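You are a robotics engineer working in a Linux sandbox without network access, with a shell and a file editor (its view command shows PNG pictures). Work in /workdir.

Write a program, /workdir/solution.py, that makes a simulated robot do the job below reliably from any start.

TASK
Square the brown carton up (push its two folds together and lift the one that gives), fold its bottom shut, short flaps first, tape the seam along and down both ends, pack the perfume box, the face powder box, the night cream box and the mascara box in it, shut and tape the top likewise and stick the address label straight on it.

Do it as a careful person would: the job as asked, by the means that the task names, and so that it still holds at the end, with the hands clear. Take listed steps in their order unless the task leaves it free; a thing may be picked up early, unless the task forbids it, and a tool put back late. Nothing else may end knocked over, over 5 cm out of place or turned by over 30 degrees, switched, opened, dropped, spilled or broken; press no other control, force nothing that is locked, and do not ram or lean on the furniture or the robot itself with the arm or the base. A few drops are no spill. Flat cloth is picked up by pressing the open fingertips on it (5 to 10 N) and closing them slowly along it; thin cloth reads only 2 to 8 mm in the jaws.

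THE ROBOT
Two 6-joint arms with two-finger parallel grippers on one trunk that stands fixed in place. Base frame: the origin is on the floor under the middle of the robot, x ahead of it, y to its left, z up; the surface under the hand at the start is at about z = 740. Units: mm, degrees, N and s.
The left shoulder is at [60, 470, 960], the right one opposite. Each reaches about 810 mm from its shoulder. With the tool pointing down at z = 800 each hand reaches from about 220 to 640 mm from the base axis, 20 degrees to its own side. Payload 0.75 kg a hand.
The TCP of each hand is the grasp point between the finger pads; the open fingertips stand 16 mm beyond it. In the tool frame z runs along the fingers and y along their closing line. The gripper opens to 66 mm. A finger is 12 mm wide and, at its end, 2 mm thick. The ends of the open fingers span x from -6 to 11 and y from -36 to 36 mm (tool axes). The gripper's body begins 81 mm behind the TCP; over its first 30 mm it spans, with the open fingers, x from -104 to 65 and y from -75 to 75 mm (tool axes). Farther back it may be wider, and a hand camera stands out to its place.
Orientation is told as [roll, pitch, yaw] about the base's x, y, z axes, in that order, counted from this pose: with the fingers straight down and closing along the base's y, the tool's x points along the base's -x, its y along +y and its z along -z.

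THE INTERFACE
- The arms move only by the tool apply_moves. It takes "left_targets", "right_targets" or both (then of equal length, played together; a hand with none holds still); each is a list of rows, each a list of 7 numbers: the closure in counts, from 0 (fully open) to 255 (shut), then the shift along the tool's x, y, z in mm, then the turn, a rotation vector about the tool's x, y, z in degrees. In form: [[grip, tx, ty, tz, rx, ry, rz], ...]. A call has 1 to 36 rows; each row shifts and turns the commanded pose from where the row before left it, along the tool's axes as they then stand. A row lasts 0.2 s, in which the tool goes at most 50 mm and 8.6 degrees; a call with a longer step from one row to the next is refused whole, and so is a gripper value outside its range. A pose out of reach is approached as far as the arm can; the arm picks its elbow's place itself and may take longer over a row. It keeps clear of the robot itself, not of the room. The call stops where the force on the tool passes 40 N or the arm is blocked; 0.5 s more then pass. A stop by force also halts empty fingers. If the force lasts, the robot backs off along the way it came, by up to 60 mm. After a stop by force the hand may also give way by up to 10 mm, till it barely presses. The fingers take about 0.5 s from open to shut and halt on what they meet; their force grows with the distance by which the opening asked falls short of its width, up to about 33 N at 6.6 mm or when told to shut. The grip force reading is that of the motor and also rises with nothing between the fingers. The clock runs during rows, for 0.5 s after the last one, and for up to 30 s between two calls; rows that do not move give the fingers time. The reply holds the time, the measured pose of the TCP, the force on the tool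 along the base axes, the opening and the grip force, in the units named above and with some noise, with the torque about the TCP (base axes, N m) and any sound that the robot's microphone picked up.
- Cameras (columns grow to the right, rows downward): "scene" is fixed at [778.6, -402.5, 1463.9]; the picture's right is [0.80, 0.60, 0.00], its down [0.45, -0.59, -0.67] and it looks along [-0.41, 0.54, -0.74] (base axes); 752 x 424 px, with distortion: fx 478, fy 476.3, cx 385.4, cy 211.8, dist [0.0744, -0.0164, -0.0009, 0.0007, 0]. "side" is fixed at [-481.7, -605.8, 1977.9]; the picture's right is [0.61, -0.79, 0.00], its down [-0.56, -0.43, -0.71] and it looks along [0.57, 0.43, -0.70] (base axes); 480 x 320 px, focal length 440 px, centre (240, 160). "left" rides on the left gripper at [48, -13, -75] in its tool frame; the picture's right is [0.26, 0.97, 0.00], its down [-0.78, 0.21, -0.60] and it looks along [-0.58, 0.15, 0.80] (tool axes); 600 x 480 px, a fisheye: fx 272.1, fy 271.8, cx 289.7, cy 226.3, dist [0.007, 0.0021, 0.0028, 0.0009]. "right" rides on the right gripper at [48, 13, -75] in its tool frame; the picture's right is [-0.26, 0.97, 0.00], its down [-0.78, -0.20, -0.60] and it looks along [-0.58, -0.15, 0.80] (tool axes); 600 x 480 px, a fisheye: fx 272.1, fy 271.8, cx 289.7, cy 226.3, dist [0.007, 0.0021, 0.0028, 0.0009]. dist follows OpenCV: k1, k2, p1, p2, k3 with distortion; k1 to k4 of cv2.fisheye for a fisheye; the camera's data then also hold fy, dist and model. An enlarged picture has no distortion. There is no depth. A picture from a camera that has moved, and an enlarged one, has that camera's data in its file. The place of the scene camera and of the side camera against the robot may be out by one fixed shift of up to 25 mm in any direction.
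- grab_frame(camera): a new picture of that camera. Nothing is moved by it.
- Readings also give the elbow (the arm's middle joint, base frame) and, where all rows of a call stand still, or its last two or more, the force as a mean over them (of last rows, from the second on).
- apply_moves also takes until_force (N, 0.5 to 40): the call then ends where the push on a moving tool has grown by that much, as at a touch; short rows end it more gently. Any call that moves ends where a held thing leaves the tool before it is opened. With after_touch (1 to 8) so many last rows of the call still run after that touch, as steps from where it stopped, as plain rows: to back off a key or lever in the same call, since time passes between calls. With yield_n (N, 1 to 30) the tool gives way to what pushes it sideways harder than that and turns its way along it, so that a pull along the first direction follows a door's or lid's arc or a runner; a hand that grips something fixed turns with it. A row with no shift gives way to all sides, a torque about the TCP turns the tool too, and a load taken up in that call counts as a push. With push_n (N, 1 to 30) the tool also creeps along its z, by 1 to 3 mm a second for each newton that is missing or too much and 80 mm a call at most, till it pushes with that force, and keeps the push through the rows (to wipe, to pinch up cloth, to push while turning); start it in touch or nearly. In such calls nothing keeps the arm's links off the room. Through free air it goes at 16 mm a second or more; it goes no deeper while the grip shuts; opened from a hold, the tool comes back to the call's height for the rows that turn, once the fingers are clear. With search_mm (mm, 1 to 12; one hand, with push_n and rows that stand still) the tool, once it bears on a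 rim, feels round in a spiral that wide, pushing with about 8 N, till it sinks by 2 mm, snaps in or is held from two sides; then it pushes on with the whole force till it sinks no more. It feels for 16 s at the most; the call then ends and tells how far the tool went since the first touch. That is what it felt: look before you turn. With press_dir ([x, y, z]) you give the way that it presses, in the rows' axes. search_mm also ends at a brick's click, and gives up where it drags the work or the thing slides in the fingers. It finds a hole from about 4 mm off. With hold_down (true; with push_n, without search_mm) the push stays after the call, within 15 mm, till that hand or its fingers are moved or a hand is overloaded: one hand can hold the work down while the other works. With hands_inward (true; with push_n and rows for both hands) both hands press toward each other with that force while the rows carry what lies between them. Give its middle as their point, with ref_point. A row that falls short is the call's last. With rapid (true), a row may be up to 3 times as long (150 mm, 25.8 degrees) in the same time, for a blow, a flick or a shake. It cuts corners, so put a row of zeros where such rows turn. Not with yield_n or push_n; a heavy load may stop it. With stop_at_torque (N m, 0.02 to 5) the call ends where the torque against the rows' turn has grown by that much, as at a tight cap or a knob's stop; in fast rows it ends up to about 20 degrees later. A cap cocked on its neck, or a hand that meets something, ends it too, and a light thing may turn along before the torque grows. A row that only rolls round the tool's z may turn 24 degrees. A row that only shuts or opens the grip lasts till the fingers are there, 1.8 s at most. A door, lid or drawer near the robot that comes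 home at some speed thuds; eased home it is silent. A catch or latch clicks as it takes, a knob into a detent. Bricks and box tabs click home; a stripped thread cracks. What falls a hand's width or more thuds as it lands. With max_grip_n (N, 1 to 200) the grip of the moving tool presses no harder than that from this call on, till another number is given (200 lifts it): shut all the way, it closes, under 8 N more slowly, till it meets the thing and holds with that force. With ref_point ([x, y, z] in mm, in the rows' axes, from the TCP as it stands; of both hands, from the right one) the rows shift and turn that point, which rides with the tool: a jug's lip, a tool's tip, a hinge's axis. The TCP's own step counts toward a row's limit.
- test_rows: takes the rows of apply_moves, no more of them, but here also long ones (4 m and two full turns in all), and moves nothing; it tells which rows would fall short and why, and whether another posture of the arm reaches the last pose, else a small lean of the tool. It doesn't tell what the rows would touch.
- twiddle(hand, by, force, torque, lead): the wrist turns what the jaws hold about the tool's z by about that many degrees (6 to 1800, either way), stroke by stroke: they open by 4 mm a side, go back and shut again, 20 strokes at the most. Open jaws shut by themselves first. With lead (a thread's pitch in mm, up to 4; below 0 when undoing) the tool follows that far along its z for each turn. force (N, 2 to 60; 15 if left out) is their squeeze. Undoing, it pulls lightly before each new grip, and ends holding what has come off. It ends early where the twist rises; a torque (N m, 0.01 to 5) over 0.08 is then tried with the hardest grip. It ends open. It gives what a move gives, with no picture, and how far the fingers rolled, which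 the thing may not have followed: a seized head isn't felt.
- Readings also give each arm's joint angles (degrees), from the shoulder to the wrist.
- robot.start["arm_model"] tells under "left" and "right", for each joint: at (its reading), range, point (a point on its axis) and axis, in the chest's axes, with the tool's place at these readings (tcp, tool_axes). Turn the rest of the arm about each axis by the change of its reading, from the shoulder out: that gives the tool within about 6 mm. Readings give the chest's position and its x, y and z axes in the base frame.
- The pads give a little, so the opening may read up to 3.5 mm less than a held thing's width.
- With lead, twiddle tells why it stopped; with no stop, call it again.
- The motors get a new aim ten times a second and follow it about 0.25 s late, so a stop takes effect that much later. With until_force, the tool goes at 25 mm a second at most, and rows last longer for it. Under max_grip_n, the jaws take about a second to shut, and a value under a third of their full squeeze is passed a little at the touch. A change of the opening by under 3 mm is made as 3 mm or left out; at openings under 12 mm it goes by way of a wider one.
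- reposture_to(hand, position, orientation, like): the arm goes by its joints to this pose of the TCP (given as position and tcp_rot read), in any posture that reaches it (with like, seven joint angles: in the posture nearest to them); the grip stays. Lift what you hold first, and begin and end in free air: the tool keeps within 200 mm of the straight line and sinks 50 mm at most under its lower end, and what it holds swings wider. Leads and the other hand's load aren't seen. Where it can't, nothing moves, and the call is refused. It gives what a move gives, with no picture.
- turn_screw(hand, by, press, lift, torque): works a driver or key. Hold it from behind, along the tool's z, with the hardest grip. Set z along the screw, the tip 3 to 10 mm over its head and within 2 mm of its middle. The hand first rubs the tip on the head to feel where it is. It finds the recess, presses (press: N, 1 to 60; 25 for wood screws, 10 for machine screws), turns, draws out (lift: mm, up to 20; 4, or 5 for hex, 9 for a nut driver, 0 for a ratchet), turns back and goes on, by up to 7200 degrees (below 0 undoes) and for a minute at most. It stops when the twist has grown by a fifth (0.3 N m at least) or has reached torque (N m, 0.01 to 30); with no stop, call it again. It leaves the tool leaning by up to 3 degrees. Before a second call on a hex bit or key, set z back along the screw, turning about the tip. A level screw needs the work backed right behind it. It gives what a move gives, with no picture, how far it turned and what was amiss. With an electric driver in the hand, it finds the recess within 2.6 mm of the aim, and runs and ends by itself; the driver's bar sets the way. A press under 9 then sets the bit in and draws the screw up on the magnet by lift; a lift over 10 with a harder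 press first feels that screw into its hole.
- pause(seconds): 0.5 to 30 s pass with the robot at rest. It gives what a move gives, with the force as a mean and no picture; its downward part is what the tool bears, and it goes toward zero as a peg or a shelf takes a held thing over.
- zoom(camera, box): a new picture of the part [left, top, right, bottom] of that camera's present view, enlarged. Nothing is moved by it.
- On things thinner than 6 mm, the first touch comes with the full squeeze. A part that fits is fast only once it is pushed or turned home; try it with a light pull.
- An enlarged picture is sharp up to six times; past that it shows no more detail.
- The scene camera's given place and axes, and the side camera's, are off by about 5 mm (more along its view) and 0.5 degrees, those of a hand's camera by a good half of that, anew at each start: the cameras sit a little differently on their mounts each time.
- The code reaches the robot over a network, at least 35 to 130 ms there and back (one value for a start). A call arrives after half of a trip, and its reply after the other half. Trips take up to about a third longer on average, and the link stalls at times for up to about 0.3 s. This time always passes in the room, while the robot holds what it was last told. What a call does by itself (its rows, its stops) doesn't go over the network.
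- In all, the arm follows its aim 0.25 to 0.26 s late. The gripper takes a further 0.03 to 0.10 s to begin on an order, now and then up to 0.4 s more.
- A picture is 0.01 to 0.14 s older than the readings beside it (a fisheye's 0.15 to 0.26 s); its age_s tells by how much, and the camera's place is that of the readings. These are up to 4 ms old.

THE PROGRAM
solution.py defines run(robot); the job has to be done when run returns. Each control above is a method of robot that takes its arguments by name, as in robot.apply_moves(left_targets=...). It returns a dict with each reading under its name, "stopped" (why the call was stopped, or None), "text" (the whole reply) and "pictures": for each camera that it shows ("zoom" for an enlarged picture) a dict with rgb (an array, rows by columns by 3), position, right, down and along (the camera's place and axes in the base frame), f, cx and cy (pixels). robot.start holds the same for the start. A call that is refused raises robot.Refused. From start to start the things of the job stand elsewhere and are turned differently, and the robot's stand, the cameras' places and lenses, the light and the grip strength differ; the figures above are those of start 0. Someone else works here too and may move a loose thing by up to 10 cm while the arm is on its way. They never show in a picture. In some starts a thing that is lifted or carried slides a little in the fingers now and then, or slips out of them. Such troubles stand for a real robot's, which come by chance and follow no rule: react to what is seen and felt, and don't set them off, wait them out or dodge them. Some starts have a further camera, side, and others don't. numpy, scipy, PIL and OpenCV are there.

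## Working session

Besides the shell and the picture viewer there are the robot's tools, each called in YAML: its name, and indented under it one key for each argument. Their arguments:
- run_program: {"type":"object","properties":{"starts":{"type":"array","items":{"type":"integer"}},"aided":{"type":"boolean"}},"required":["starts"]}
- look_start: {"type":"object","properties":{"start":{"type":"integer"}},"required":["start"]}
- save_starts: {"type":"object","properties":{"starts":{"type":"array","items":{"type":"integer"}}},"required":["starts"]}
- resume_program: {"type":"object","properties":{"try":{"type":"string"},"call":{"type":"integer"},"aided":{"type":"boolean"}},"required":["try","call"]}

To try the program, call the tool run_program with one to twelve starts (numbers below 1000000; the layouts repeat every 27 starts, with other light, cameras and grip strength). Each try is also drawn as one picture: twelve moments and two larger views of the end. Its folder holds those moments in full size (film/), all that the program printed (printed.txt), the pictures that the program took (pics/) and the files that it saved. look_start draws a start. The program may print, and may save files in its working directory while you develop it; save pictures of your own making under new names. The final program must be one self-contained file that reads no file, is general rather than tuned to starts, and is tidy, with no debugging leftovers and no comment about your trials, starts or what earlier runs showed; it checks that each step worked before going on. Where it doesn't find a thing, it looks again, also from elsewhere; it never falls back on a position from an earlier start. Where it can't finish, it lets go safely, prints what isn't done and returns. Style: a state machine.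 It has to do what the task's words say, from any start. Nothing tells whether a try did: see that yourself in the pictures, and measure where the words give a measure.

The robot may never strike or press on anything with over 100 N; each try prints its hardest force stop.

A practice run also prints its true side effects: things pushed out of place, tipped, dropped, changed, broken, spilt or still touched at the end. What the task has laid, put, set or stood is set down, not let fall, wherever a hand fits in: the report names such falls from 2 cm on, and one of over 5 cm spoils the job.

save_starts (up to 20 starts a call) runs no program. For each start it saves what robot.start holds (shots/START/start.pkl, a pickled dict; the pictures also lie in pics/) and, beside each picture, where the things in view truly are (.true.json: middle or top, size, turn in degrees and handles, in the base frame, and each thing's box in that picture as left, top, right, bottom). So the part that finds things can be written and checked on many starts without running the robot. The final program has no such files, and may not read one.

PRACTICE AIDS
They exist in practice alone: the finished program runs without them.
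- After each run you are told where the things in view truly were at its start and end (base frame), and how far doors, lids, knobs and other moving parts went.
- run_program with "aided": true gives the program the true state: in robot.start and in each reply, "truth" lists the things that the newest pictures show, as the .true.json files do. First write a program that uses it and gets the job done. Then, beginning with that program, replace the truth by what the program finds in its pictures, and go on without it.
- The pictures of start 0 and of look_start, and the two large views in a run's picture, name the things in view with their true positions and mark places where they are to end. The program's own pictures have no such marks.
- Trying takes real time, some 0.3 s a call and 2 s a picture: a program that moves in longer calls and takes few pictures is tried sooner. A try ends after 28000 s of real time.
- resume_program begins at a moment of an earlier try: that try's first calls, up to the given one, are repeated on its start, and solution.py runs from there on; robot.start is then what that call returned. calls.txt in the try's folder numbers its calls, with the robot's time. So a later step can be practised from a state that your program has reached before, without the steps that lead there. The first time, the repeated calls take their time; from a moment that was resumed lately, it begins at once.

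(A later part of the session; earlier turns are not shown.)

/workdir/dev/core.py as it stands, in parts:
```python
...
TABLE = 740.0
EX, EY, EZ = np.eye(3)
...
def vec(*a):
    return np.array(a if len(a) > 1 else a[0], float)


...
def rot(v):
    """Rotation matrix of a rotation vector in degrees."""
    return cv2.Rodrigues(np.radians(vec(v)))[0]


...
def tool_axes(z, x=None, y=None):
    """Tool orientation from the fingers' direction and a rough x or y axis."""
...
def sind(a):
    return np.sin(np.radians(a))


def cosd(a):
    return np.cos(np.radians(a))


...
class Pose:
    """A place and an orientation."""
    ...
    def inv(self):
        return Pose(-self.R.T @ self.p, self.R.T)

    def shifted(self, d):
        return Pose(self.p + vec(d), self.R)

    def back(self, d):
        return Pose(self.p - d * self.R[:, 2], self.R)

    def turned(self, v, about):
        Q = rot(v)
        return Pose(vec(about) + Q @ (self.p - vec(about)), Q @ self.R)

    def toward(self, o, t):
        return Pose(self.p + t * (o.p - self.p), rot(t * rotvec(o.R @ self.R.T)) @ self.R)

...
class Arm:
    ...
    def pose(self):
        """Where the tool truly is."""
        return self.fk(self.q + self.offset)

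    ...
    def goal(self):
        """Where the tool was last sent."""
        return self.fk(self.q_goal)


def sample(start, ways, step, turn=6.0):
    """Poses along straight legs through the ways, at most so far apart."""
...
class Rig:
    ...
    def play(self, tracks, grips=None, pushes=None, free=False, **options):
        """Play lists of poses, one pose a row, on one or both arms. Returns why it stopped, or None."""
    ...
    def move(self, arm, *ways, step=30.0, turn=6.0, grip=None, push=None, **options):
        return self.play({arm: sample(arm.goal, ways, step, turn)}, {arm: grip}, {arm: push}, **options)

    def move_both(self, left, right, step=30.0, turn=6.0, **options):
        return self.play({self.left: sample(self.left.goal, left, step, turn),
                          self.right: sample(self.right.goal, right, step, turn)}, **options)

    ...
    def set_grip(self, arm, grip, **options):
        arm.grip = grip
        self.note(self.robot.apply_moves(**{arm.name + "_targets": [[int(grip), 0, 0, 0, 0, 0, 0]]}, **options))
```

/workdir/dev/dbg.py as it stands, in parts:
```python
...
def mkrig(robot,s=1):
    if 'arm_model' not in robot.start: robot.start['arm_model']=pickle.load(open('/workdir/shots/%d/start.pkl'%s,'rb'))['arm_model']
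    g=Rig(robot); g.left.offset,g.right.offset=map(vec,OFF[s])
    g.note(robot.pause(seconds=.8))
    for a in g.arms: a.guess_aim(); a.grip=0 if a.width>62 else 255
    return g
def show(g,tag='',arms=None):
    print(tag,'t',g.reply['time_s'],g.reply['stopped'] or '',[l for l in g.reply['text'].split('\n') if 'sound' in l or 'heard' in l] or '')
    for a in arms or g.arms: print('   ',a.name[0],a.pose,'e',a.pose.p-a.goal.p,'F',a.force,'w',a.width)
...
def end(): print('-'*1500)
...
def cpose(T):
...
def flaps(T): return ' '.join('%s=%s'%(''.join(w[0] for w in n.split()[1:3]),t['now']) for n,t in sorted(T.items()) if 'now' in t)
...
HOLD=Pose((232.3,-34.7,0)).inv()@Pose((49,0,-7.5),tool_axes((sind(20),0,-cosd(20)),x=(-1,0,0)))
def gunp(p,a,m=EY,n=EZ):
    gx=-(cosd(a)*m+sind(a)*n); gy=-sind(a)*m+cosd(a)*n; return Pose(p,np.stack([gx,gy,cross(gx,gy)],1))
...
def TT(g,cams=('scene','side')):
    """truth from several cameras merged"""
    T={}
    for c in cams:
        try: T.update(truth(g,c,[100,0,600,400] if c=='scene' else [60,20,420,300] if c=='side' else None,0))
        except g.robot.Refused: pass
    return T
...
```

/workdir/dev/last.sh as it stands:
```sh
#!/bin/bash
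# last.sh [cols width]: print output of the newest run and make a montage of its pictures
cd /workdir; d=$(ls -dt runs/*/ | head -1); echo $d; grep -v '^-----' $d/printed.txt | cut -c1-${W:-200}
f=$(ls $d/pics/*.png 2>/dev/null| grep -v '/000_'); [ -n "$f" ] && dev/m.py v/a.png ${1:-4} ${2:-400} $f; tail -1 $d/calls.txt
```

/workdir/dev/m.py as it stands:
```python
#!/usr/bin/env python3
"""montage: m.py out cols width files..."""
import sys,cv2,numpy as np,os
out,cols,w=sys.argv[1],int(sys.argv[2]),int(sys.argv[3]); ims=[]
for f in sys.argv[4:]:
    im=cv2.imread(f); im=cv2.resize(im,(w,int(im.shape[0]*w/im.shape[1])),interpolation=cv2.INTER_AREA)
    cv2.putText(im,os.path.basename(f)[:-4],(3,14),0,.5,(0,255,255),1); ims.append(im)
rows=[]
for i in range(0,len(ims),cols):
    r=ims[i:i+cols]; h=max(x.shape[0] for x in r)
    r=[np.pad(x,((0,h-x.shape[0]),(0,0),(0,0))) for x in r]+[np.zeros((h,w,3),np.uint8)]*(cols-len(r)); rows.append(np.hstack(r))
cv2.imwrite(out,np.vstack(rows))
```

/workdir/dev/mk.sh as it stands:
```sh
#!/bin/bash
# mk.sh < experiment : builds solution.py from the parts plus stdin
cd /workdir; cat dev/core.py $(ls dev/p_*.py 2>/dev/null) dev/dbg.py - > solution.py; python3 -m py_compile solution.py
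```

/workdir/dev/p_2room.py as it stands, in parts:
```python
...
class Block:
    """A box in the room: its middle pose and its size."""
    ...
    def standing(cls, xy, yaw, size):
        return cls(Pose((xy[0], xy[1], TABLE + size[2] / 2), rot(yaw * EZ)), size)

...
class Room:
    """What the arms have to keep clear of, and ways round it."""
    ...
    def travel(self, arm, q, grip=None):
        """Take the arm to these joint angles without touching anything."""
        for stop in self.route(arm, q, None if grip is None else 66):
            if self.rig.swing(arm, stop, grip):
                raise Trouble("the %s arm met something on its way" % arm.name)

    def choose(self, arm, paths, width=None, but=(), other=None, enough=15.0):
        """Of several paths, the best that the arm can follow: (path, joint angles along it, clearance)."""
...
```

```bash
cd /workdir; cat >> dev/dbg.py <<'E'
TIP=vec(4.5,0,16)
def station(T):
    """upright frame of the standing carton: x along the seam (away from the robot), origin on the table"""
    c=cpose(T); x=c.R[:,0]*np.sign(c.R[0,0]+c.R[1,0]); return Pose((c.p[0],c.p[1],TABLE),rot(np.degrees(np.arctan2(x[1],x[0]))*EZ))
def dense(ways,step=20): return [ways[0]]+sample(ways[0],ways[1:],step,5)
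def reach(room,a,ways,grip=None,but=('carton',)):
    path,qs,gap=room.choose(a,[dense(ways)],but=but); room.travel(a,qs[0],grip); return gap
def heading(S): return np.degrees(np.arctan2(S.R[1,0],S.R[0,0]))
E
dev/mk.sh <<'E'
def run(robot):
    g=mkrig(robot); L,R=g.arms; room=Room(g)
    g.move_both([L.goal.shifted((0,40,60))],[R.goal.shifted((0,-40,60))])
    T=TT(g); S=station(T); print(S,heading(S),flaps(T))
    room.blocks['carton']=Block.standing(S.p,heading(S),(208,148,232))
    room.travel(L,vec(0,-20,100,0,80,0),255)
    def G(S,z=217): return S@Pose((-30,-72,z),tool_axes((sind(30),0,-cosd(30)),x=-EZ))
    S1=Pose((430,40,TABLE),rot(25*EZ))
    ways=[G(S,280),G(S),G(S,222)]+[G(S.toward(S1,t),222) for t in np.linspace(0,1,8)]+[G(S1),G(S1,280)]
    reach(room,R,ways,100); g.move(R,ways[1],step=12); g.set_grip(R,255); print(R.width)
    g.move(R,*ways[2:-1],step=12,turn=4); g.set_grip(R,170); g.move(R,ways[-1],step=15)
    T=TT(g); S=station(T); print(S,heading(S),flaps(T)); room.blocks['carton']=Block.standing(S.p,heading(S),(208,148,232))
    def at(a,f,off=0,s=-35):
        n=EY*a.side; lam=np.interp(f,[0,90],[55,40]); up=-n*sind(f)+EZ*cosd(f); out=n*cosd(f)+EZ*sind(f)
        return S@Pose(vec(s,70*a.side,162)+up*50+out*(6+off),tool_axes(-n*sind(lam)-EZ*cosd(lam),x=-EZ))@Pose(-TIP)
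    def F(a,f,N): return (S.R@(-N*(EY*a.side*cosd(f)+EZ*sind(f))),TIP)
    for a in (R,L): reach(room,a,[at(a,0,50),at(a,0),at(a,45),at(a,90)],255)
    g.move_both([at(L,0,12)],[at(R,0,12)],free=True)
    for f0,f1 in ((0,15),(15,30),(30,60),(60,90)):
        fs=list(np.linspace(f0,f1,7))+[f1]
        g.play({a:[at(a,f) for f in fs] for a in g.arms},pushes={a:[F(a,f,4) for f in fs] for a in g.arms})
        T=TT(g,('side',)); print(f1,flaps(T),L.force,L.pose.p-L.goal.p,R.force,R.pose.p-R.goal.p)
    g.play({R:[at(R,f) for f in np.linspace(90,30,10)]}); T=TT(g); print(flaps(T),station(T),heading(station(T)))
    end()
E
```

```text
(no output)
```

resume_program:
  try: "037_start1"
  call: 136
  aided: true

```text
start 1: the program ran to its end; ended at 303 s after 32 calls; force stops 0; side effects: pc carton front bottom is still touched; picture: runs/038_start1/film.png
truly, at the start (base frame, mm): perfume box middle [323.0, 280.0, 757.0], turned 13.0 degrees; brown carton inside top [355.0, 105.0, 813.0], turned -90.0 degrees; face powder box middle [459.0, -317.0, 752.0], turned -10.0 degrees; night cream box middle [473.0, 291.0, 758.0], turned 164.0 degrees; mascara box middle [359.0, -225.0, 751.0], turned 175.0 degrees; address label middle [513.0, -240.0, 815.0], turned -90.0 degrees; brown carton left bottom flap middle [318.0, 135.0, 748.0], turned to 0.0 degrees (shut 90.0, open 0.0); brown carton front bottom flap middle [314.0, 105.0, 742.0], turned to 0.0 degrees (shut 90.0, open 0.0); brown carton left wall middle [395.0, 135.0, 748.0], turned to 2.0 degrees (shut 90.0, open 0.0); brown carton back bottom flap middle [314.0, -35.0, 751.0], turned to 0.0 degrees (shut 90.0, open 0.0); brown carton right bottom flap middle [318.0, -65.0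, 744.0], turned to -0.0 degrees (shut 90.0, open 0.0); brown carton left top flap middle [472.0, 135.0, 748.0], turned to 0.0 degrees (shut 90.0, open 0.0); brown carton front top flap middle [476.0, 105.0, 742.0], turned to 0.0 degrees (shut 90.0, open 0.0); brown carton back wall middle [395.0, -35.0, 751.0], turned to 178.0 degrees (shut 90.0, open 0.0); brown carton right wall middle [395.0, -65.0, 744.0], turned to 2.0 degrees (shut 90.0, open 0.0); brown carton back top flap middle [476.0, -35.0, 751.0], turned to 0.0 degrees (shut 90.0, open 0.0)
truly, at the end (base frame, mm): brown carton middle [394.0, 62.0, 856.0], turned -139.0 degrees; perfume box middle [323.0, 280.0, 757.0], turned 13.0 degrees; brown carton inside top [441.0, 8.0, 896.0], turned -139.0 degrees; face powder box middle [459.0, -317.0, 752.0], turned -10.0 degrees; night cream box middle [472.0, 292.0, 758.0], turned 163.0 degrees; mascara box middle [359.0, -225.0, 751.0], turned 175.0 degrees; address label middle [513.0, -240.0, 815.0], turned -90.0 degrees; brown carton back bottom flap middle [486.0, -48.0, 938.0], turned to 1.4 degrees (shut 90.0, open 0.0); brown carton front bottom flap middle [395.0, 61.0, 938.0], turned to 1.6 degrees (shut 90.0, open 0.0); brown carton back wall middle [486.0, -49.0, 856.0], turned to 91.4 degrees (shut 90.0, open 0.0); brown carton right bottom flap middle [388.0, -40.0, 915.0], turned to 62.6 degrees (shut 90.0, open 0.0); brown carton left bottom flap middle [492.0, 53.0, 913.0], turned to 65.4 degrees (shut 90.0, open 0.0); brown carton right wall middle [364.0, -61.0, 856.0], turned to 88.6 degrees (shut 90.0, open 0.0); brown carton front top flap middle [394.0, 61.0, 775.0], turned to 1.0 degrees (shut 90.0, open 0.0); brown carton back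 top flap middle [486.0, -49.0, 775.0], turned to -0.4 degrees (shut 90.0, open 0.0); brown carton left wall middle [517.0, 74.0, 856.0], turned to 88.6 degrees (shut 90.0, open 0.0)
truly, parts that move: brown carton left bottom flap turns from 90 (shut) to 0 (open) degrees: 0 at the start, 0 to 125.4 on the way, 65.4 at the end; brown carton front bottom flap turns from 90 (shut) to 0 (open) degrees: 0 at the start, 0 to 6.5 on the way, 1.6 at the end; brown carton left wall turns from 90 (shut) to 0 (open) degrees: 2 at the start, 2 to 90 on the way, 88.6 at the end; brown carton back bottom flap turns from 90 (shut) to 0 (open) degrees: 0 at the start, -0.4 to 6 on the way, 1.4 at the end; brown carton right bottom flap turns from 90 (shut) to 0 (open) degrees: -0 at the start, -0 to 119.8 on the way, 62.6 at the end; brown carton left top flap turns from 90 (shut) to 0 (open) degrees: 0 at the start, -1.3 to 0 on the way, -1.3 at the end; brown carton front top flap turns from 90 (shut) to 0 (open) degrees: 0 at the start, 0 to 1.2 on the way, 1 at the end; brown carton back wall turns from 90 (shut) to 0 (open) degrees: 178 at the start, 90 to 178 on the way, 91.4 at the end
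[418.3  20.  740. ] z[  0.   0. 100.] y[-100.    4.    0.] 87.50878204367636 bb=1.0 bw=90.2 fb=0.6 lb=65.7 lt=-1.3 lw=89.8 rb=62.6 rt=-0.0 rw=89.8
2.3
[433.6  38.9 740. ] z[  0.   0. 100.] y[-42.  91.   0.] 24.864239720880796 bb=-0.4 bt=0.4 bw=90.7 fb=0.6 ft=1.2 lb=65.5 lw=89.3 rb=62.5 rt=-0.0 rw=89.3
15 bb=5.9 bt=2.0 bw=90.2 fb=6.4 ft=1.2 lb=65.5 lw=89.8 rb=62.5 rw=89.8 [-6.2 11.1  0.4] [ 4.   3.1 -0.6] [ -1.3 -10.4   0.4] [ 13.6 -12.3  -1. ]
30 bb=6.0 bt=3.5 bw=90.2 fb=6.5 ft=0.9 lb=65.5 lw=89.8 rb=62.7 rw=89.8 [-9.5 15.9  0.9] [ 6.5  8.6 -3.8] [  0.8 -15.1   1.4] [ 32.4 -28.4  -3.3]
60 bb=3.3 bt=1.5 bw=90.6 fb=3.2 ft=0.1 lb=65.5 lw=89.4 rb=62.6 rw=89.4 [ 2.3 -1.9 -0.4] [0. 0. 0.] [-0.1 -1.6 -0.6] [0. 0. 0.]
90 bb=2.1 bt=1.2 bw=90.9 fb=1.9 ft=0.1 lb=65.4 lw=89.1 rb=62.6 rw=89.1 [ 2.8 -3.2 -0.6] [0. 0. 0.] [ 2.8  1.1 -0.3] [0. 0. 0.]
bb=1.4 bt=-0.4 bw=91.4 fb=1.6 ft=1.0 lb=65.4 lw=88.6 rb=62.6 rw=88.6 [440.1   6.5 740. ] z[  0.   0. 100.] y[-65.  76.   0.] 40.61762340470704
------------------------------------------------------------------------------------------------------------------------------------------------------------------------------------------------------------------------------------------------------------------------------------------------------------------------------------------------------------------------------------------------------------------------------------------------------------------------------------------------------------------------------------------------------------------------------------------------------------------------------------------------------------------------------------------------------------------------------------------------------------------------------------------------------------------------------------------------------------------------------------------------------------------------------------------------------------------------------------------------------------------------------------------------------------------------------------------------------------------------------------------------------------------------------------------------------------------------------------------------------------------------------------------------------------------------------------------------------------------------------------------------------------------------------------------------------------------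------------------------------------------------------------------------------------------
```

```bash
cd /workdir; dev/last.sh 4 400
```

```text
runs/038_start1/
[418.3  20.  740. ] z[  0.   0. 100.] y[-100.    4.    0.] 87.50878204367636 bb=1.0 bw=90.2 fb=0.6 lb=65.7 lt=-1.3 lw=89.8 rb=62.6 rt=-0.0 rw=89.8
2.3
[433.6  38.9 740. ] z[  0.   0. 100.] y[-42.  91.   0.] 24.864239720880796 bb=-0.4 bt=0.4 bw=90.7 fb=0.6 ft=1.2 lb=65.5 lw=89.3 rb=62.5 rt=-0.0 rw=89.3
15 bb=5.9 bt=2.0 bw=90.2 fb=6.4 ft=1.2 lb=65.5 lw=89.8 rb=62.5 rw=89.8 [-6.2 11.1  0.4] [ 4.   3.1 -0.6] [ -1.3 -10.4   0.4] [ 13.6 -12.3  -1. ]
30 bb=6.0 bt=3.5 bw=90.2 fb=6.5 ft=0.9 lb=65.5 lw=89.8 rb=62.7 rw=89.8 [-9.5 15.9  0.9] [ 6.5  8.6 -3.8] [  0.8 -15.1   1.4] [ 32.4 -28.4  -3.3]
60 bb=3.3 bt=1.5 bw=90.6 fb=3.2 ft=0.1 lb=65.5 lw=89.4 rb=62.6 rw=89.4 [ 2.3 -1.9 -0.4] [0. 0. 0.] [-0.1 -1.6 -0.6] [0. 0. 0.]
90 bb=2.1 bt=1.2 bw=90.9 fb=1.9 ft=0.1 lb=65.4 lw=89.1 rb=62.6 rw=89.1 [ 2.8 -3.2 -0.6] [0. 0. 0.] [ 2.8  1.1 -0.3] [0. 0. 0.]
bb=1.4 bt=-0.4 bw=91.4 fb=1.6 ft=1.0 lb=65.4 lw=88.6 rb=62.6 rw=88.6 [440.1   6.5 740. ] z[  0.   0. 100.] y[-65.  76.   0.] 40.61762340470704
168 303.0 s zoom
```

```bash
cd /workdir; grep -v '^---' runs/037_start1/printed.txt | cut -c1-220; grep -v '^---' runs/034_start1/printed.txt | cut -c1-220;  dev/m.py v/a.png 3 520 runs/038_start1/pics/*.png; ls runs/038_start1/pics
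```

```text
bb=1.0 bt=1.4 bw=90.0 fb=0.6 lb=1.5 lt=-1.3 lw=90.0 rb=0.1 rw=90.0
dict_values([array([435., 120., 898.]), array([427., -83., 898.])])
[ 14.   18.3 103.1  63.3  63.9 -20.1]
[ 20.3  15.8 107.   67.6  55.  -19.8]
30 bb=1.0 bw=90.0 fb=0.6 lb=12.2 lt=-1.3 lw=90.0 rb=13.2 rt=-0.0 rw=90.0 [-3.6  7.2  0.3] [11.6 12.3  0.9] [-4.  -7.3  1.3] [ 12.  -11.6   0.9]
  back bb=1.0 bw=90.0 fb=0.6 lb=1.3 lt=-1.3 lw=90.0 rb=1.3 rt=-0.0 rw=90.0 [503.0, 17.0, 856.0]
60 bb=1.0 bw=90.0 fb=0.6 lb=44.6 lt=-1.3 lw=90.0 rb=41.1 rt=-0.0 rw=90.0 [-4.3  6.7  2.7] [14.9 12.2  2.8] [-3.7 -7.7  2.7] [ 14.9 -11.9   5.4]
  back bb=1.0 bw=90.2 fb=0.6 lb=20.2 lt=-1.3 lw=89.8 rb=18.4 rt=-0.0 rw=89.8 [491.0, 18.0, 856.0]
90 bb=1.0 bw=90.3 fb=0.6 lb=81.7 lt=-1.3 lw=89.7 rb=76.5 rt=-0.0 rw=89.7 [-5.   3.2  2.8] [6.3 2.8 5.3] [-3.9 -4.   3.9] [ 8.6 -2.6  7. ]
  back bb=1.0 bw=90.2 fb=0.6 lb=40.7 lt=-1.3 lw=89.8 rb=38.0 rt=-0.0 rw=89.8 [489.0, 17.0, 856.0]
115 bb=1.0 bw=90.1 fb=0.6 lb=108.1 lt=-1.3 lw=89.9 rb=101.0 rt=-0.0 rw=89.9 [-3.4  2.6  4.2] [4.4 0.7 5.4] [-1.5 -1.4  3. ] [4.3 2.  8.5]
  back bb=1.0 bw=90.3 fb=0.6 lb=55.8 lt=-1.3 lw=89.7 rb=52.0 rt=-0.0 rw=89.7 [489.0, 17.0, 856.0]
135 bb=1.0 bw=90.2 fb=0.6 lb=125.4 lt=-1.3 lw=89.8 rb=119.8 rt=-0.0 rw=89.8 [-1.7  0.3  4.7] [ 2.3 -4.6  5.8] [-0.5  0.8  3.2] [2.8 4.6 7.9]
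  back bb=1.0 bw=90.2 fb=0.6 lb=65.7 lt=-1.3 lw=89.8 rb=62.6 rt=-0.0 rw=89.8 [490.0, 17.0, 856.0]
  later bb=1.0 bw=90.2 fb=0.6 lb=65.7 lt=-1.3 lw=89.8 rb=62.6 rt=-0.0 rw=89.8
100 bb=0.4 bw=85.1 fb=0.7 ft=0.5 lb=-0.0 lt=0.0 lw=94.9 rb=0.1 rw=94.9 [ 5.1 -0.7 -4.1]
  back bb=0.3 bw=117.1 fb=0.7 ft=0.5 lb=-0.0 lt=0.0 lw=62.9 rb=0.1 rw=62.9 [-4.  -0.8  1.6]
115 bb=0.3 bt=-0.1 bw=69.1 fb=0.7 lb=-0.0 lt=0.0 lw=110.9 rb=0.1 rw=110.9 [ 0.7  2.4 -3. ]
  back bb=0.2 bw=113.6 fb=0.7 ft=0.5 lb=-0.0 lt=0.0 lw=66.4 rb=0.1 rw=66.4 [-3.7  1.   0.5]
130 bb=0.2 bt=-0.0 bw=52.1 fb=0.7 lb=-0.0 lt=0.0 lw=128.0 rb=0.1 rw=127.9 [-5.3  4.3  1. ]
  back bb=0.2 bw=102.1 fb=0.7 ft=0.5 lb=-0.0 lt=0.0 lw=77.9 rb=0.1 rw=77.9 [-3.2  0.8  0.5]
145 bb=2.1 bt=3.2 bw=45.0 fb=0.7 lb=-0.0 lt=-0.3 lw=135.0 rb=0.1 rw=135.0 [-7.2  7.6  2.7]
  back bb=1.2 bt=3.2 bw=94.5 fb=0.7 lb=-0.0 lt=-0.4 lw=85.5 rb=0.1 rw=85.5 [-4.4  0.9  1.3]
172_zoom.json
172_zoom.png
175_zoom.json
175_zoom.png
176_zoom.json
176_zoom.png
186_zoom.json
186_zoom.png
187_zoom.json
187_zoom.png
194_zoom.json
194_zoom.png
196_zoom.json
196_zoom.png
199_zoom.json
199_zoom.png
202_zoom.json
202_zoom.png
205_zoom.json
205_zoom.png
206_zoom.json
206_zoom.png
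```

View /workdir/v/a.png

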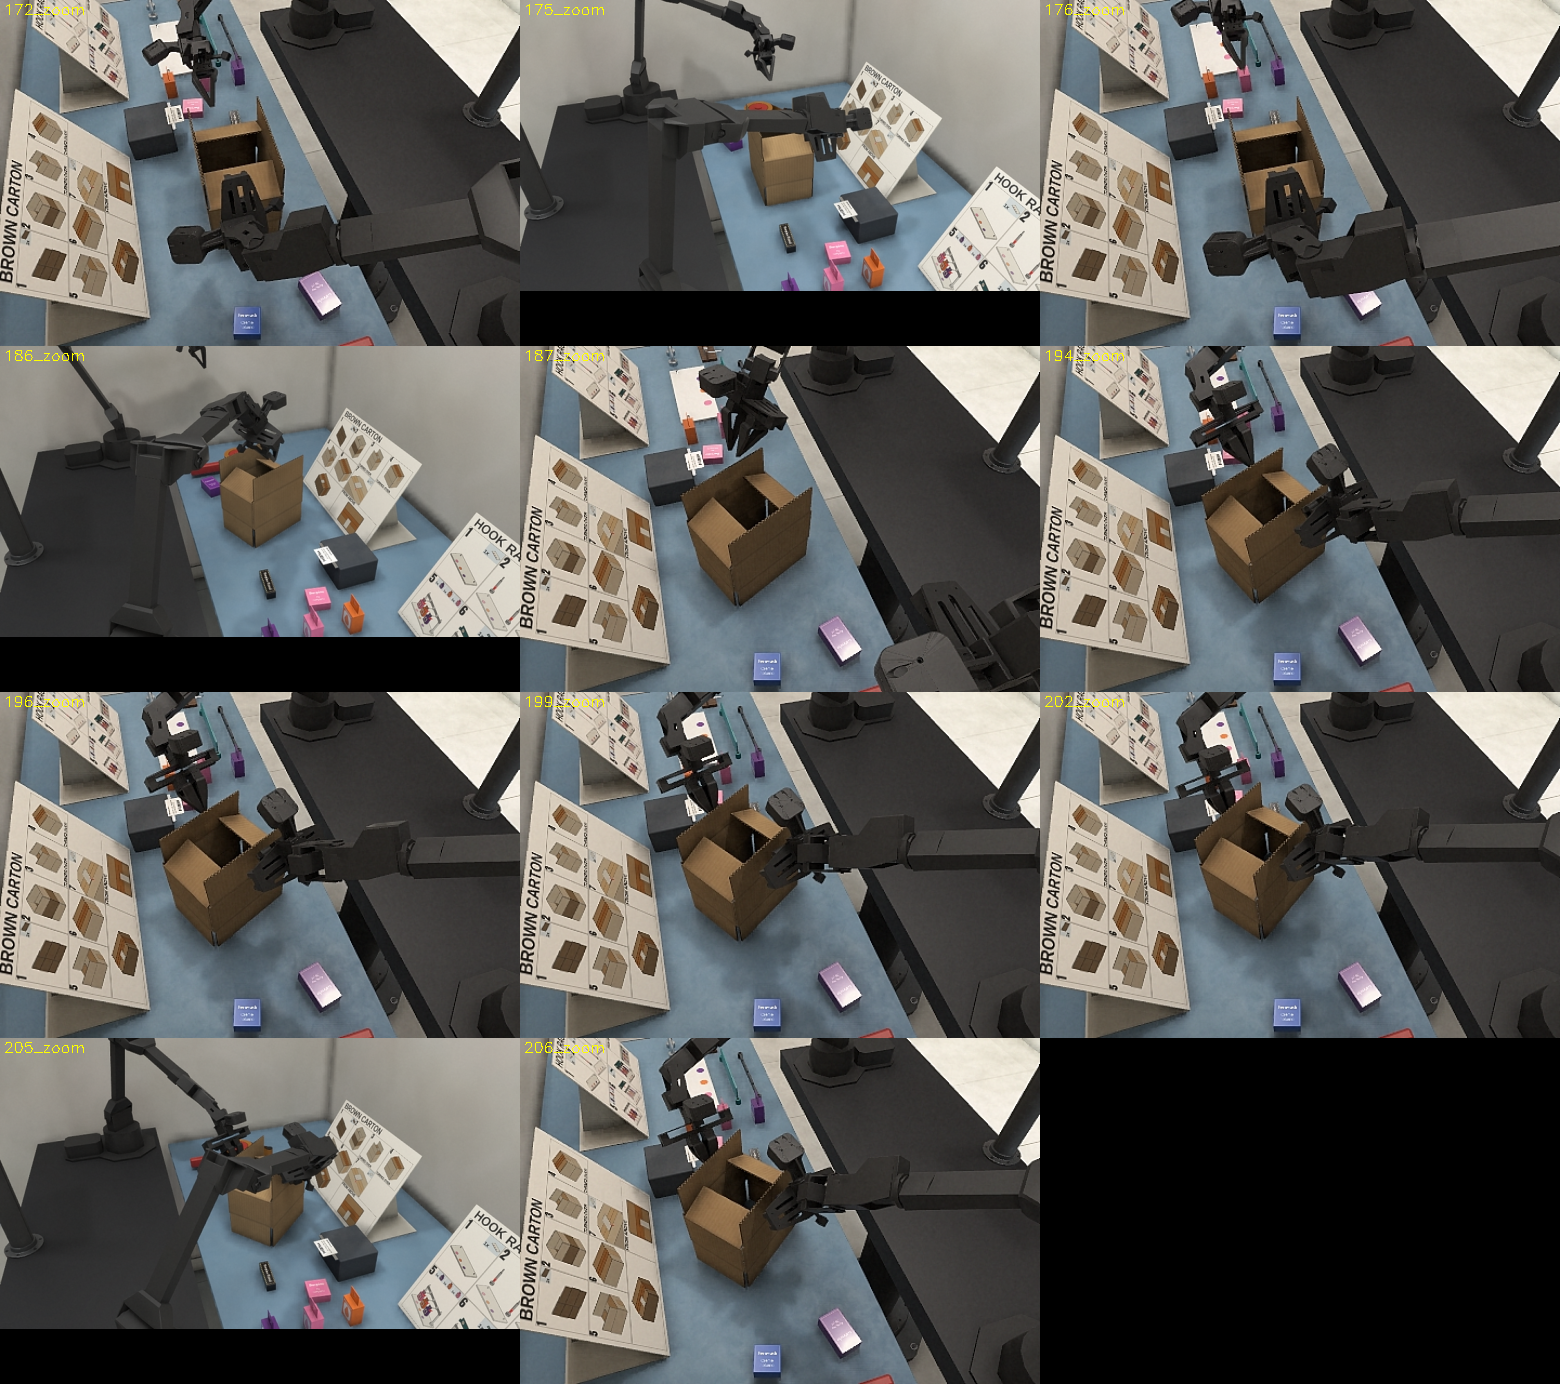

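```bash
cd /workdir
sed -n 137,160p runs/038_start1/calls.txt
dev/mk.sh <<'E'
def run(robot):
    g=mkrig(robot); L,R=g.arms; room=Room(g); R.grip=170
    T=TT(g); S=station(T); print(S,heading(S),flaps(T))
    room.blocks['carton']=Block.standing(S.p,heading(S),(208,148,232))
    def G(f,d=0): return S@Pose((-70,-72,162+50),tool_axes((sind(50),0,-cosd(50)),x=-EZ)).back(d).turned(-f*EX,(0,-70,162))
    reach(room,R,[G(0,70),G(0),G(20),G(40),G(65),G(65,70)],100); g.move(R,G(0),step=12); g.set_grip(R,255); print(R.width)
    def P(z): return S@Pose((0,10,z),tool_axes((0,-sind(15),-cosd(15)),x=-EZ))@Pose(-TIP)
    reach(room,L,[P(260),P(150)],70); print(L.width)
    g.move(L,P(200),free=True); g.move(L,P(178),step=8); g.set_grip(L,0); T=TT(g,('side',)); print(flaps(T),L.width,L.force)
    for z in (170,162,154,146):
        g.move(L,P(z),step=3,push=((0,0,-6),TIP)); T=TT(g,('side',)); print(z,flaps(T),L.width,L.force,L.pose.p-L.goal.p)
    for f in (15,35):
        g.move(R,G(f),turn=3); T=TT(g,('side',)); print(f,flaps(T),R.width,R.force,R.pose.p-R.goal.p)
    g.set_grip(L,110); g.move(L,P(260)); T=TT(g,('side',)); print('L out',flaps(T))
    g.move(L,P(260).shifted((-50,120,20)))
    for f in (50,65):
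        g.move(R,G(f),turn=3); T=TT(g,('side',)); print(f,flaps(T),R.width,R.force,R.pose.p-R.goal.p)
    g.move(R,G(40),turn=3); g.set_grip(R,200); g.move(R,G(40,70),step=12); T=TT(g); print('R out',flaps(T),station(T),heading(station(T)))
    end()
E
```

```text
137 257.6 s pause
138 258.8 s apply_moves
139 258.9 s zoom
140 259.0 s zoom
141 262.1 s apply_moves
142 264.9 s apply_moves
143 267.4 s apply_moves
144 269.2 s apply_moves
145 270.2 s apply_moves
146 275.6 s apply_moves
147 276.6 s apply_moves
148 278.2 s apply_moves
149 278.3 s zoom
150 278.4 s zoom
151 282.1 s apply_moves
152 284.1 s apply_moves
153 288.4 s apply_moves
154 289.4 s apply_moves
155 291.6 s apply_moves
156 291.8 s zoom
157 294.1 s apply_moves
158 294.2 s zoom
159 296.2 s apply_moves
160 297.4 s pause
```

resume_program:
  try: "038_start1"
  call: 148
  aided: true

```text
start 1: the program ran to its end; ended at 318 s after 37 calls; force stops 0; side effects: none; picture: runs/039_start1/film.png
truly, at the start (base frame, mm): perfume box middle [323.0, 280.0, 757.0], turned 13.0 degrees; brown carton inside top [355.0, 105.0, 813.0], turned -90.0 degrees; face powder box middle [459.0, -317.0, 752.0], turned -10.0 degrees; night cream box middle [473.0, 291.0, 758.0], turned 164.0 degrees; mascara box middle [359.0, -225.0, 751.0], turned 175.0 degrees; address label middle [513.0, -240.0, 815.0], turned -90.0 degrees; brown carton left bottom flap middle [318.0, 135.0, 748.0], turned to 0.0 degrees (shut 90.0, open 0.0); brown carton front bottom flap middle [314.0, 105.0, 742.0], turned to 0.0 degrees (shut 90.0, open 0.0); brown carton left wall middle [395.0, 135.0, 748.0], turned to 2.0 degrees (shut 90.0, open 0.0); brown carton back bottom flap middle [314.0, -35.0,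 751.0], turned to 0.0 degrees (shut 90.0, open 0.0); brown carton right bottom flap middle [318.0, -65.0, 744.0], turned to -0.0 degrees (shut 90.0, open 0.0); brown carton left top flap middle [472.0, 135.0, 748.0], turned to 0.0 degrees (shut 90.0, open 0.0); brown carton front top flap middle [476.0, 105.0, 742.0], turned to 0.0 degrees (shut 90.0, open 0.0); brown carton back wall middle [395.0, -35.0, 751.0], turned to 178.0 degrees (shut 90.0, open 0.0); brown carton right wall middle [395.0, -65.0, 744.0], turned to 2.0 degrees (shut 90.0, open 0.0); brown carton back top flap middle [476.0, -35.0, 751.0], turned to 0.0 degrees (shut 90.0, open 0.0)
truly, at the end (base frame, mm): brown carton middle [399.0, 110.0, 856.0], turned -158.0 degrees; perfume box middle [323.0, 280.0, 757.0], turned 13.0 degrees; brown carton inside top [426.0, 44.0, 896.0], turned -158.0 degrees; face powder box middle [459.0, -317.0, 752.0], turned -10.0 degrees; night cream box middle [472.0, 292.0, 758.0], turned 163.0 degrees; mascara box middle [359.0, -225.0, 751.0], turned 175.0 degrees; address label middle [513.0, -240.0, 815.0], turned -90.0 degrees; brown carton right bottom flap middle [364.0, 18.0, 902.0], turned to 84.5 degrees (shut 90.0, open 0.0); brown carton front bottom flap middle [399.0, 110.0, 938.0], turned to 1.3 degrees (shut 90.0, open 0.0); brown carton right wall middle [331.0, 5.0, 856.0], turned to 89.3 degrees (shut 90.0, open 0.0); brown carton back bottom flap middle [446.0, -9.0, 934.0], turned to 26.5 degrees (shut 90.0, open 0.0); brown carton back wall middle [452.0, -23.0, 856.0], turned to 90.7 degrees (shut 90.0, open 0.0); brown carton left bottom flap middle [487.0, 69.0, 903.0], turned to 82.1 degrees (shut 90.0, open 0.0); brown carton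 right top flap middle [331.0, 5.0, 779.0], turned to -0.0 degrees (shut 90.0, open 0.0); brown carton back top flap middle [451.0, -23.0, 775.0], turned to 1.0 degrees (shut 90.0, open 0.0); brown carton left wall middle [520.0, 82.0, 856.0], turned to 89.3 degrees (shut 90.0, open 0.0)
truly, parts that move: brown carton left bottom flap turns from 90 (shut) to 0 (open) degrees: 0 at the start, 0 to 91.6 on the way, 82.1 at the end; brown carton front bottom flap turns from 90 (shut) to 0 (open) degrees: 0 at the start, 0 to 5.7 on the way, 1.3 at the end; brown carton left wall turns from 90 (shut) to 0 (open) degrees: 2 at the start, 2 to 89.8 on the way, 89.3 at the end; brown carton back bottom flap turns from 90 (shut) to 0 (open) degrees: 0 at the start, -0.4 to 58.5 on the way, 26.5 at the end; brown carton right bottom flap turns from 90 (shut) to 0 (open) degrees: -0 at the start, -0 to 88.6 on the way, 84.5 at the end; brown carton left top flap turns from 90 (shut) to 0 (open) degrees: 0 at the start, -1.3 to 0 on the way, -1.3 at the end; brown carton front top flap turns from 90 (shut) to 0 (open) degrees: 0 at the start, -1.9 to 1.2 on the way, -0.1 at the end; brown carton back wall turns from 90 (shut) to 0 (open) degrees: 178 at the start, 90.2 to 178 on the way, 90.7 at the end
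bb=0.1 bt=2.4 bw=90.9 fb=0.6 ft=-1.0 lb=67.8 lw=89.0 rb=65.0 rw=89.1 58.3 [-0.9  1.1 22.6] [ 2.3 -2.8 13.6]
154 bb=0.4 bt=3.2 bw=90.8 fb=0.6 ft=-1.9 lb=70.8 lw=89.2 rb=68.3 rw=89.2 55.4 [-0.7  0.5 26.5] [ 3.1 -3.6 18. ]
146 bb=0.1 bt=2.0 bw=90.8 fb=2.9 ft=-0.7 lb=87.1 lw=89.2 rb=84.4 rw=89.2 47.7 [ 1.6 -0.8 15.8] [ 3.3 -3.3 13. ]
15 bb=11.9 bt=1.1 bw=91.0 fb=5.0 ft=0.2 lb=91.4 lw=89.0 rb=88.4 rw=89.0 2.5 [-3.2 -6.6 -0.2] [ 0.4 -2.3  0.4]
35 bb=30.6 bt=1.1 bw=90.9 fb=5.1 ft=0.5 lb=91.6 lw=89.0 rb=88.6 rw=89.1 2.7 [-3.1 -8.7 -0.2] [ 0.7 -2.4  0.6]
L out bb=30.3 bt=1.1 bw=90.6 fb=1.3 lb=83.3 lw=89.4 rb=85.0 rt=-0.0 rw=89.4
50 bb=43.2 bt=1.1 bw=90.4 fb=1.3 lb=85.7 lw=89.6 rb=86.3 rt=-0.0 rw=89.6 2.9 [-0.3 -5.   2.4] [-0.4  1.7  4.8]
65 bb=58.5 bt=1.1 bw=90.3 fb=1.3 lb=87.3 lw=89.7 rb=87.6 rt=-0.0 rw=89.7 2.7 [-1.6 -5.7  2.6] [-1.1  3.2  5.2]
R out bb=26.5 bt=1.0 bw=90.7 fb=1.3 lb=82.1 lw=89.3 rb=84.5 rt=-0.0 rw=89.3 [425.3  43.2 740. ] z[  0.   0. 100.] y[-37.  93.   0.] 22.0123257128383
---------------------------------------------------------------------------------------------------------------------------------------------------------------------------------------------------------------------------------------------------------------------------------------------------------------------------------------------------------------------------------------------------------------------------------------------------------------------------------------------------------------------------------------------------------------------------------------------------------------------------------------------------------------------------------------------------------------------------------------------------------------------------------------------------------------------------------------------------------------------------------------------------------------------------------------------------------------------------------------------------------------------------------------------------------------------------------------------------------------------------------------------------------------------------------------------------------------------------------------------------------------------------------------------------------------------------------------------------------------------------------------------------------------------------------------------------------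---------------------------------------------------------------------------------------------------
```

```bash
cd /workdir; dev/last.sh 4 400
```

```text
runs/039_start1/
[433.6  38.7 740. ] z[  0.   0. 100.] y[-42.  91.   0.] 24.875449564968886 bb=-0.4 bt=0.4 bw=90.7 fb=0.6 lb=65.5 lw=89.3 rb=62.5 rt=-0.0 rw=89.3
2.3
48.2
bb=-0.2 bt=0.4 bw=91.2 fb=0.6 ft=1.1 lb=64.3 lw=88.8 rb=60.8 rw=88.8 62.5 [-0.8  1.4  8.8]
170 bb=-0.1 bt=1.2 bw=91.1 fb=0.6 ft=0.3 lb=65.9 lw=88.9 rb=62.6 rw=88.9 60.7 [-0.4  1.5 16.6] [ 1.3 -1.4  8.2]
162 bb=0.1 bt=2.4 bw=90.9 fb=0.6 ft=-1.0 lb=67.8 lw=89.0 rb=65.0 rw=89.1 58.3 [-0.9  1.1 22.6] [ 2.3 -2.8 13.6]
154 bb=0.4 bt=3.2 bw=90.8 fb=0.6 ft=-1.9 lb=70.8 lw=89.2 rb=68.3 rw=89.2 55.4 [-0.7  0.5 26.5] [ 3.1 -3.6 18. ]
146 bb=0.1 bt=2.0 bw=90.8 fb=2.9 ft=-0.7 lb=87.1 lw=89.2 rb=84.4 rw=89.2 47.7 [ 1.6 -0.8 15.8] [ 3.3 -3.3 13. ]
15 bb=11.9 bt=1.1 bw=91.0 fb=5.0 ft=0.2 lb=91.4 lw=89.0 rb=88.4 rw=89.0 2.5 [-3.2 -6.6 -0.2] [ 0.4 -2.3  0.4]
35 bb=30.6 bt=1.1 bw=90.9 fb=5.1 ft=0.5 lb=91.6 lw=89.0 rb=88.6 rw=89.1 2.7 [-3.1 -8.7 -0.2] [ 0.7 -2.4  0.6]
L out bb=30.3 bt=1.1 bw=90.6 fb=1.3 lb=83.3 lw=89.4 rb=85.0 rt=-0.0 rw=89.4
50 bb=43.2 bt=1.1 bw=90.4 fb=1.3 lb=85.7 lw=89.6 rb=86.3 rt=-0.0 rw=89.6 2.9 [-0.3 -5.   2.4] [-0.4  1.7  4.8]
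65 bb=58.5 bt=1.1 bw=90.3 fb=1.3 lb=87.3 lw=89.7 rb=87.6 rt=-0.0 rw=89.7 2.7 [-1.6 -5.7  2.6] [-1.1  3.2  5.2]
R out bb=26.5 bt=1.0 bw=90.7 fb=1.3 lb=82.1 lw=89.3 rb=84.5 rt=-0.0 rw=89.3 [425.3  43.2 740. ] z[  0.   0. 100.] y[-37.  93.   0.] 22.0123257128383
185 317.4 s zoom
```

```bash
cd /workdir
cat >> dev/dbg.py <<'E'
def gunballs():
    """the gun as balls in the roller-centred frame"""
    b=[(0,0,z,13) for z in(-17,0,17)]+[(-11,24,z,8) for z in(-22,0,22)]+[(x-232,35,0,18) for x in range(-50,70,25)]
    b+=[(-112+40*cosd(a),60+40*sind(a),z,16) for a in range(0,360,36) for z in(-14,14)]+[(x,y,z,12) for x,y in((-25,10),(-50,20),(-150,30)) for z in(-18,18)]
    return vec(b)
def carry_gun(room,a):
    b=gunballs(); room.carried[a]=np.c_[HOLD.inv()@b[:,:3],b[:,3]]; a.load=(0.33,HOLD.inv()@vec(-102,45,0))
def take_gun(g,room,H=vec(331,392,769)):
    L=g.left; G=Pose(H+(48,0,-7),tool_axes((sind(20),0,-cosd(20)),x=(-1,0,0)))
    reach(room,L,[G.back(100),G],0); g.move(L,G.back(50),free=True)
    g.move(L,G,step=10); g.set_grip(L,255); hold=Pose(H).inv()@G; N=H+(240,-33,-29)
    def gun(s,r=None,d=(0,0,0)): return Pose(H).turned(EX*(45*s if r is None else r),N).turned(EY*45*s,N).shifted(d)
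    L.load=(0.15,hold.inv()@vec(130,10,0))
    g.play({L:[gun(s,d=(-20*s,0,0))@hold for s in np.linspace(0,1,16)[1:]]}); carry_gun(room,L)
    g.play({L:[gun(1,45+45*s,d=(-20,0,80*s))@hold for s in np.linspace(0,1,12)[1:]]})
E
dev/mk.sh <<'E'
def run(robot):
    g=mkrig(robot); L,R=g.arms; room=Room(g)
    T=TT(g); S=station(T); print(S,heading(S),flaps(T))
    room.blocks['carton']=Block.standing(S.p,heading(S),(208,148,232))
    def at(a,f,off=0,s=-35):
        n=EY*a.side; lam=np.interp(f,[0,90],[55,40]); up=-n*sind(f)+EZ*cosd(f); out=n*cosd(f)+EZ*sind(f)
        return S@Pose(vec(s,70*a.side,162)+up*52+out*(6+off),tool_axes(-n*sind(lam)-EZ*cosd(lam),x=-EZ))@Pose(-TIP)
    def F(a,f,N): return (S.R@(-N*(EY*a.side*cosd(f)+EZ*sind(f))),TIP)
    reach(room,R,[at(R,26,50),at(R,26),at(R,45),at(R,90)],255); reach(room,L,[at(L,0,50),at(L,0),at(L,45),at(L,90)],255)
    g.move_both([at(L,0,10)],[at(R,26,10)],free=True)
    K=[(0,26,0,0),(6,52,5,6),(35,66,7,7),(65,80,7,7),(90,90,7,7)]
    for k0,k1 in zip(K,K[1:]):
        ks=[vec(k0)+(vec(k1)-k0)*t for t in list(np.linspace(0,1,7))+[1]]
        g.play({a:[at(a,k[i]) for k in ks] for i,a in enumerate(g.arms)},pushes={a:[F(a,k[i],k[2+i]) for k in ks] for i,a in enumerate(g.arms)})
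        T=TT(g,('side',)); print(k1,flaps(T),L.force,L.pose.p-L.goal.p,R.force,R.pose.p-R.goal.p)
    g.play({R:[at(R,f) for f in np.linspace(90,25,10)]}); T=TT(g); S=station(T); print(flaps(T),S,heading(S))
    def H1(f): return S@Pose(vec(62,-50,162)+vec(0,sind(f),cosd(f))*50+vec(0,-cosd(f),sind(f))*4,tool_axes((cosd(54)*cosd(48),sind(54)*cosd(48),-sind(48)),x=-EZ))@Pose(-TIP)
    g.move(R,H1(25),grip=0,free=True); fs=list(np.linspace(25,90,12))+[90]
    g.play({R:[H1(f) for f in fs]},pushes={R:[((0,0,-np.interp(f,[45,90],[0,12])),TIP) for f in fs]})
    T=TT(g,('side',)); print('hold',flaps(T),R.force,R.pose.p-R.goal.p)
    g.move(L,L.goal.back(60)); T=TT(g); S=station(T); print('L off',flaps(T),S,heading(S),R.force,R.pose.p-R.goal.p)
    room.blocks['carton']=Block.standing(S.p,heading(S),(208,148,170))
    take_gun(g,room); show(g,'gun')
    w=[gunp((-135,0,116),68,EX),gunp((-116,0,116),68,EX),gunp((-116,0,166),68,EX),gunp((-104,0,178),75,EX),gunp((60,0,178),70,EX),gunp((104,0,178),50,EX),gunp((116,0,111),45,EX)]
    print(reach(room,L,[S@p@HOLD for p in w])); g.move(L,L.goal,free=True); T=TT(g); print(T['red tape gun'],S@w[0]@vec(-139.3,52.7,0))
    end()
E
```

```text
(no output)
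```

resume_program:
  try: "039_start1"
  call: 185
  aided: true

```text
start 1: the program ran to its end; ended at 389 s after 44 calls; force stops 0; side effects: pc carton back bottom is still touched; pc carton front bottom is still touched; pc gun is still touched; picture: runs/040_start1/film.png
truly, at the start (base frame, mm): perfume box middle [323.0, 280.0, 757.0], turned 13.0 degrees; brown carton inside top [355.0, 105.0, 813.0], turned -90.0 degrees; face powder box middle [459.0, -317.0, 752.0], turned -10.0 degrees; night cream box middle [473.0, 291.0, 758.0], turned 164.0 degrees; mascara box middle [359.0, -225.0, 751.0], turned 175.0 degrees; address label middle [513.0, -240.0, 815.0], turned -90.0 degrees; brown carton left bottom flap middle [318.0, 135.0, 748.0], turned to 0.0 degrees (shut 90.0, open 0.0); brown carton front bottom flap middle [314.0, 105.0, 742.0], turned to 0.0 degrees (shut 90.0, open 0.0); brown carton left wall middle [395.0, 135.0, 748.0], turned to 2.0 degrees (shut 90.0, open 0.0); brown carton back bottom flap middle [314.0, -35.0, 751.0], turned to 0.0 degrees (shut 90.0, open 0.0); brown carton right bottom flap middle [318.0, -65.0, 744.0], turned to -0.0 degrees (shut 90.0, open 0.0); brown carton left top flap middle [472.0, 135.0, 748.0], turned to 0.0 degrees (shut 90.0, open 0.0); brown carton front top flap middle [476.0, 105.0, 742.0], turned to 0.0 degrees (shut 90.0, open 0.0); brown carton back wall middle [395.0, -35.0, 751.0], turned to 178.0 degrees (shut 90.0, open 0.0); brown carton right wall middle [395.0, -65.0, 744.0], turned to 2.0 degrees (shut 90.0, open 0.0); brown carton back top flap middle [476.0, -35.0, 751.0], turned to 0.0 degrees (shut 90.0, open 0.0)
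truly, at the end (base frame, mm): brown carton middle [404.0, 109.0, 856.0], turned -158.0 degrees; perfume box middle [323.0, 280.0, 757.0], turned 13.0 degrees; brown carton inside top [430.0, 42.0, 896.0], turned -158.0 degrees; face powder box middle [459.0, -317.0, 752.0], turned -10.0 degrees; night cream box middle [472.0, 292.0, 758.0], turned 163.0 degrees; mascara box middle [359.0, -225.0, 751.0], turned 175.0 degrees; address label middle [513.0, -240.0, 815.0], turned -90.0 degrees; brown carton left bottom flap middle [491.0, 66.0, 898.0], turned to 90.0 degrees (shut 90.0, open 0.0); brown carton back bottom flap middle [442.0, 8.0, 902.0], turned to 90.3 degrees (shut 90.0, open 0.0); red tape gun middle [202.0, 25.0, 1118.0], turned -140.0 degrees; brown carton front bottom flap middle [417.0, 76.0, 902.0], turned to 90.3 degrees (shut 90.0, open 0.0); brown carton left wall middle [524.0, 79.0, 856.0], turned to 89.4 degrees (shut 90.0, open 0.0); brown carton back wall middle [455.0, -25.0, 856.0], turned to 90.6 degrees (shut 90.0, open 0.0); brown carton right bottom flap middle [368.0, 17.0, 898.0], turned to 90.0 degrees (shut 90.0, open 0.0); brown carton left top flap middle [525.0, 79.0, 779.0], turned to -1.2 degrees (shut 90.0, open 0.0); brown carton back top flap middle [455.0, -25.0, 775.0], turned to 1.2 degrees (shut 90.0, open 0.0)
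truly, parts that move: brown carton left bottom flap turns from 90 (shut) to 0 (open) degrees: 0 at the start, 0 to 91.6 on the way, 90 at the end; brown carton front bottom flap turns from 90 (shut) to 0 (open) degrees: 0 at the start, 0 to 90.3 on the way, 90.3 at the end; brown carton left wall turns from 90 (shut) to 0 (open) degrees: 2 at the start, 2 to 89.7 on the way, 89.4 at the end; brown carton back bottom flap turns from 90 (shut) to 0 (open) degrees: 0 at the start, -0.4 to 90.3 on the way, 90.3 at the end; brown carton right bottom flap turns from 90 (shut) to 0 (open) degrees: -0 at the start, -0 to 90 on the way, 90 at the end; brown carton left top flap turns from 90 (shut) to 0 (open) degrees: 0 at the start, -1.3 to 0 on the way, -1.2 at the end; brown carton front top flap turns from 90 (shut) to 0 (open) degrees: 0 at the start, -1.9 to 2.5 on the way, 1.9 at the end; brown carton back wall turns from 90 (shut) to 0 (open) degrees: 178 at the start, 90.3 to 178 on the way, 90.6 at the end
b=90.3 ft=2.5 lb=90.0 lw=89.4 rb=90.0 rw=89.4 [-5.1  7.3  7.7] [ 2.   1.1 -0.9] [-6.2 -8.9  6.9] [ 5.7 -4.5 -2.9]
bb=48.0 bw=90.6 fb=90.3 ft=1.9 lb=90.0 lw=89.4 rb=90.0 rt=-0.0 rw=89.4 [430.3  38.6 740. ] z[  0.   0. 100.] y[-36.  93.   0.] 21.361602864272264
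hold bb=90.3 bw=90.5 fb=90.3 ft=1.9 lb=90.0 lt=-1.2 lw=89.5 rb=90.0 rw=89.5 [-1.1 -3.6 19.5] [ 3.5 -3.9 -1. ]
L off bb=90.3 bt=1.7 bw=90.5 fb=90.3 lb=90.0 lt=-1.2 lw=89.5 rb=90.0 rw=89.5 [430.   40.8 740. ] z[  0.   0. 100.] y[-36.  93.   0.] 21.360721691811037 [ 2.   0.1 15.7] [ 2.2 -1.4 -0.7]
gun t 370.4  
    l [439.9 337.2 985.8] z[ 25.  94. -22.] y[68. -1. 73.] e [1.3 0.2 6.7] F [ 4.6 -3.3 -6.5] w 21.8
    r [488.3  53.  920.2] z[ 17.  64. -75.] y[-97.  25.  -1.] e [ 2.1 -1.  -0.7] F [ 2.   0.4 16.3] w 65.5
97.998016619748
{'name': 'red tape gun', 'centre': [202.0, 25.0, 1118.0], 'size': [307.0, 125.0, 58.0], 'yaw': -140.0, 'tilt': 90, 'foot_top_z': [966.0, 1270.0], 'handles': [[263.0, 75.0, 1171.0]]} [ 307.3   -7.1 1004.9]
------------------------------------------------------------------------------------------------------------------------------------------------------------------------------------------------------------------------------------------------------------------------------------------------------------------------------------------------------------------------------------------------------------------------------------------------------------------------------------------------------------------------------------------------------------------------------------------------------------------------------------------------------------------------------------------------------------------------------------------------------------------------------------------------------------------------------------------------------------------------------------------------------------------------------------------------------------------------------------------------------------------------------------------------------------------------------------------------------------------------------------------------------------------------------------------------------------------------------------------------------------------------------------------------------------------------------------------------------------------------------------------------------------------------------------------------------------------------------------------------------------------------------------------------------------
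```

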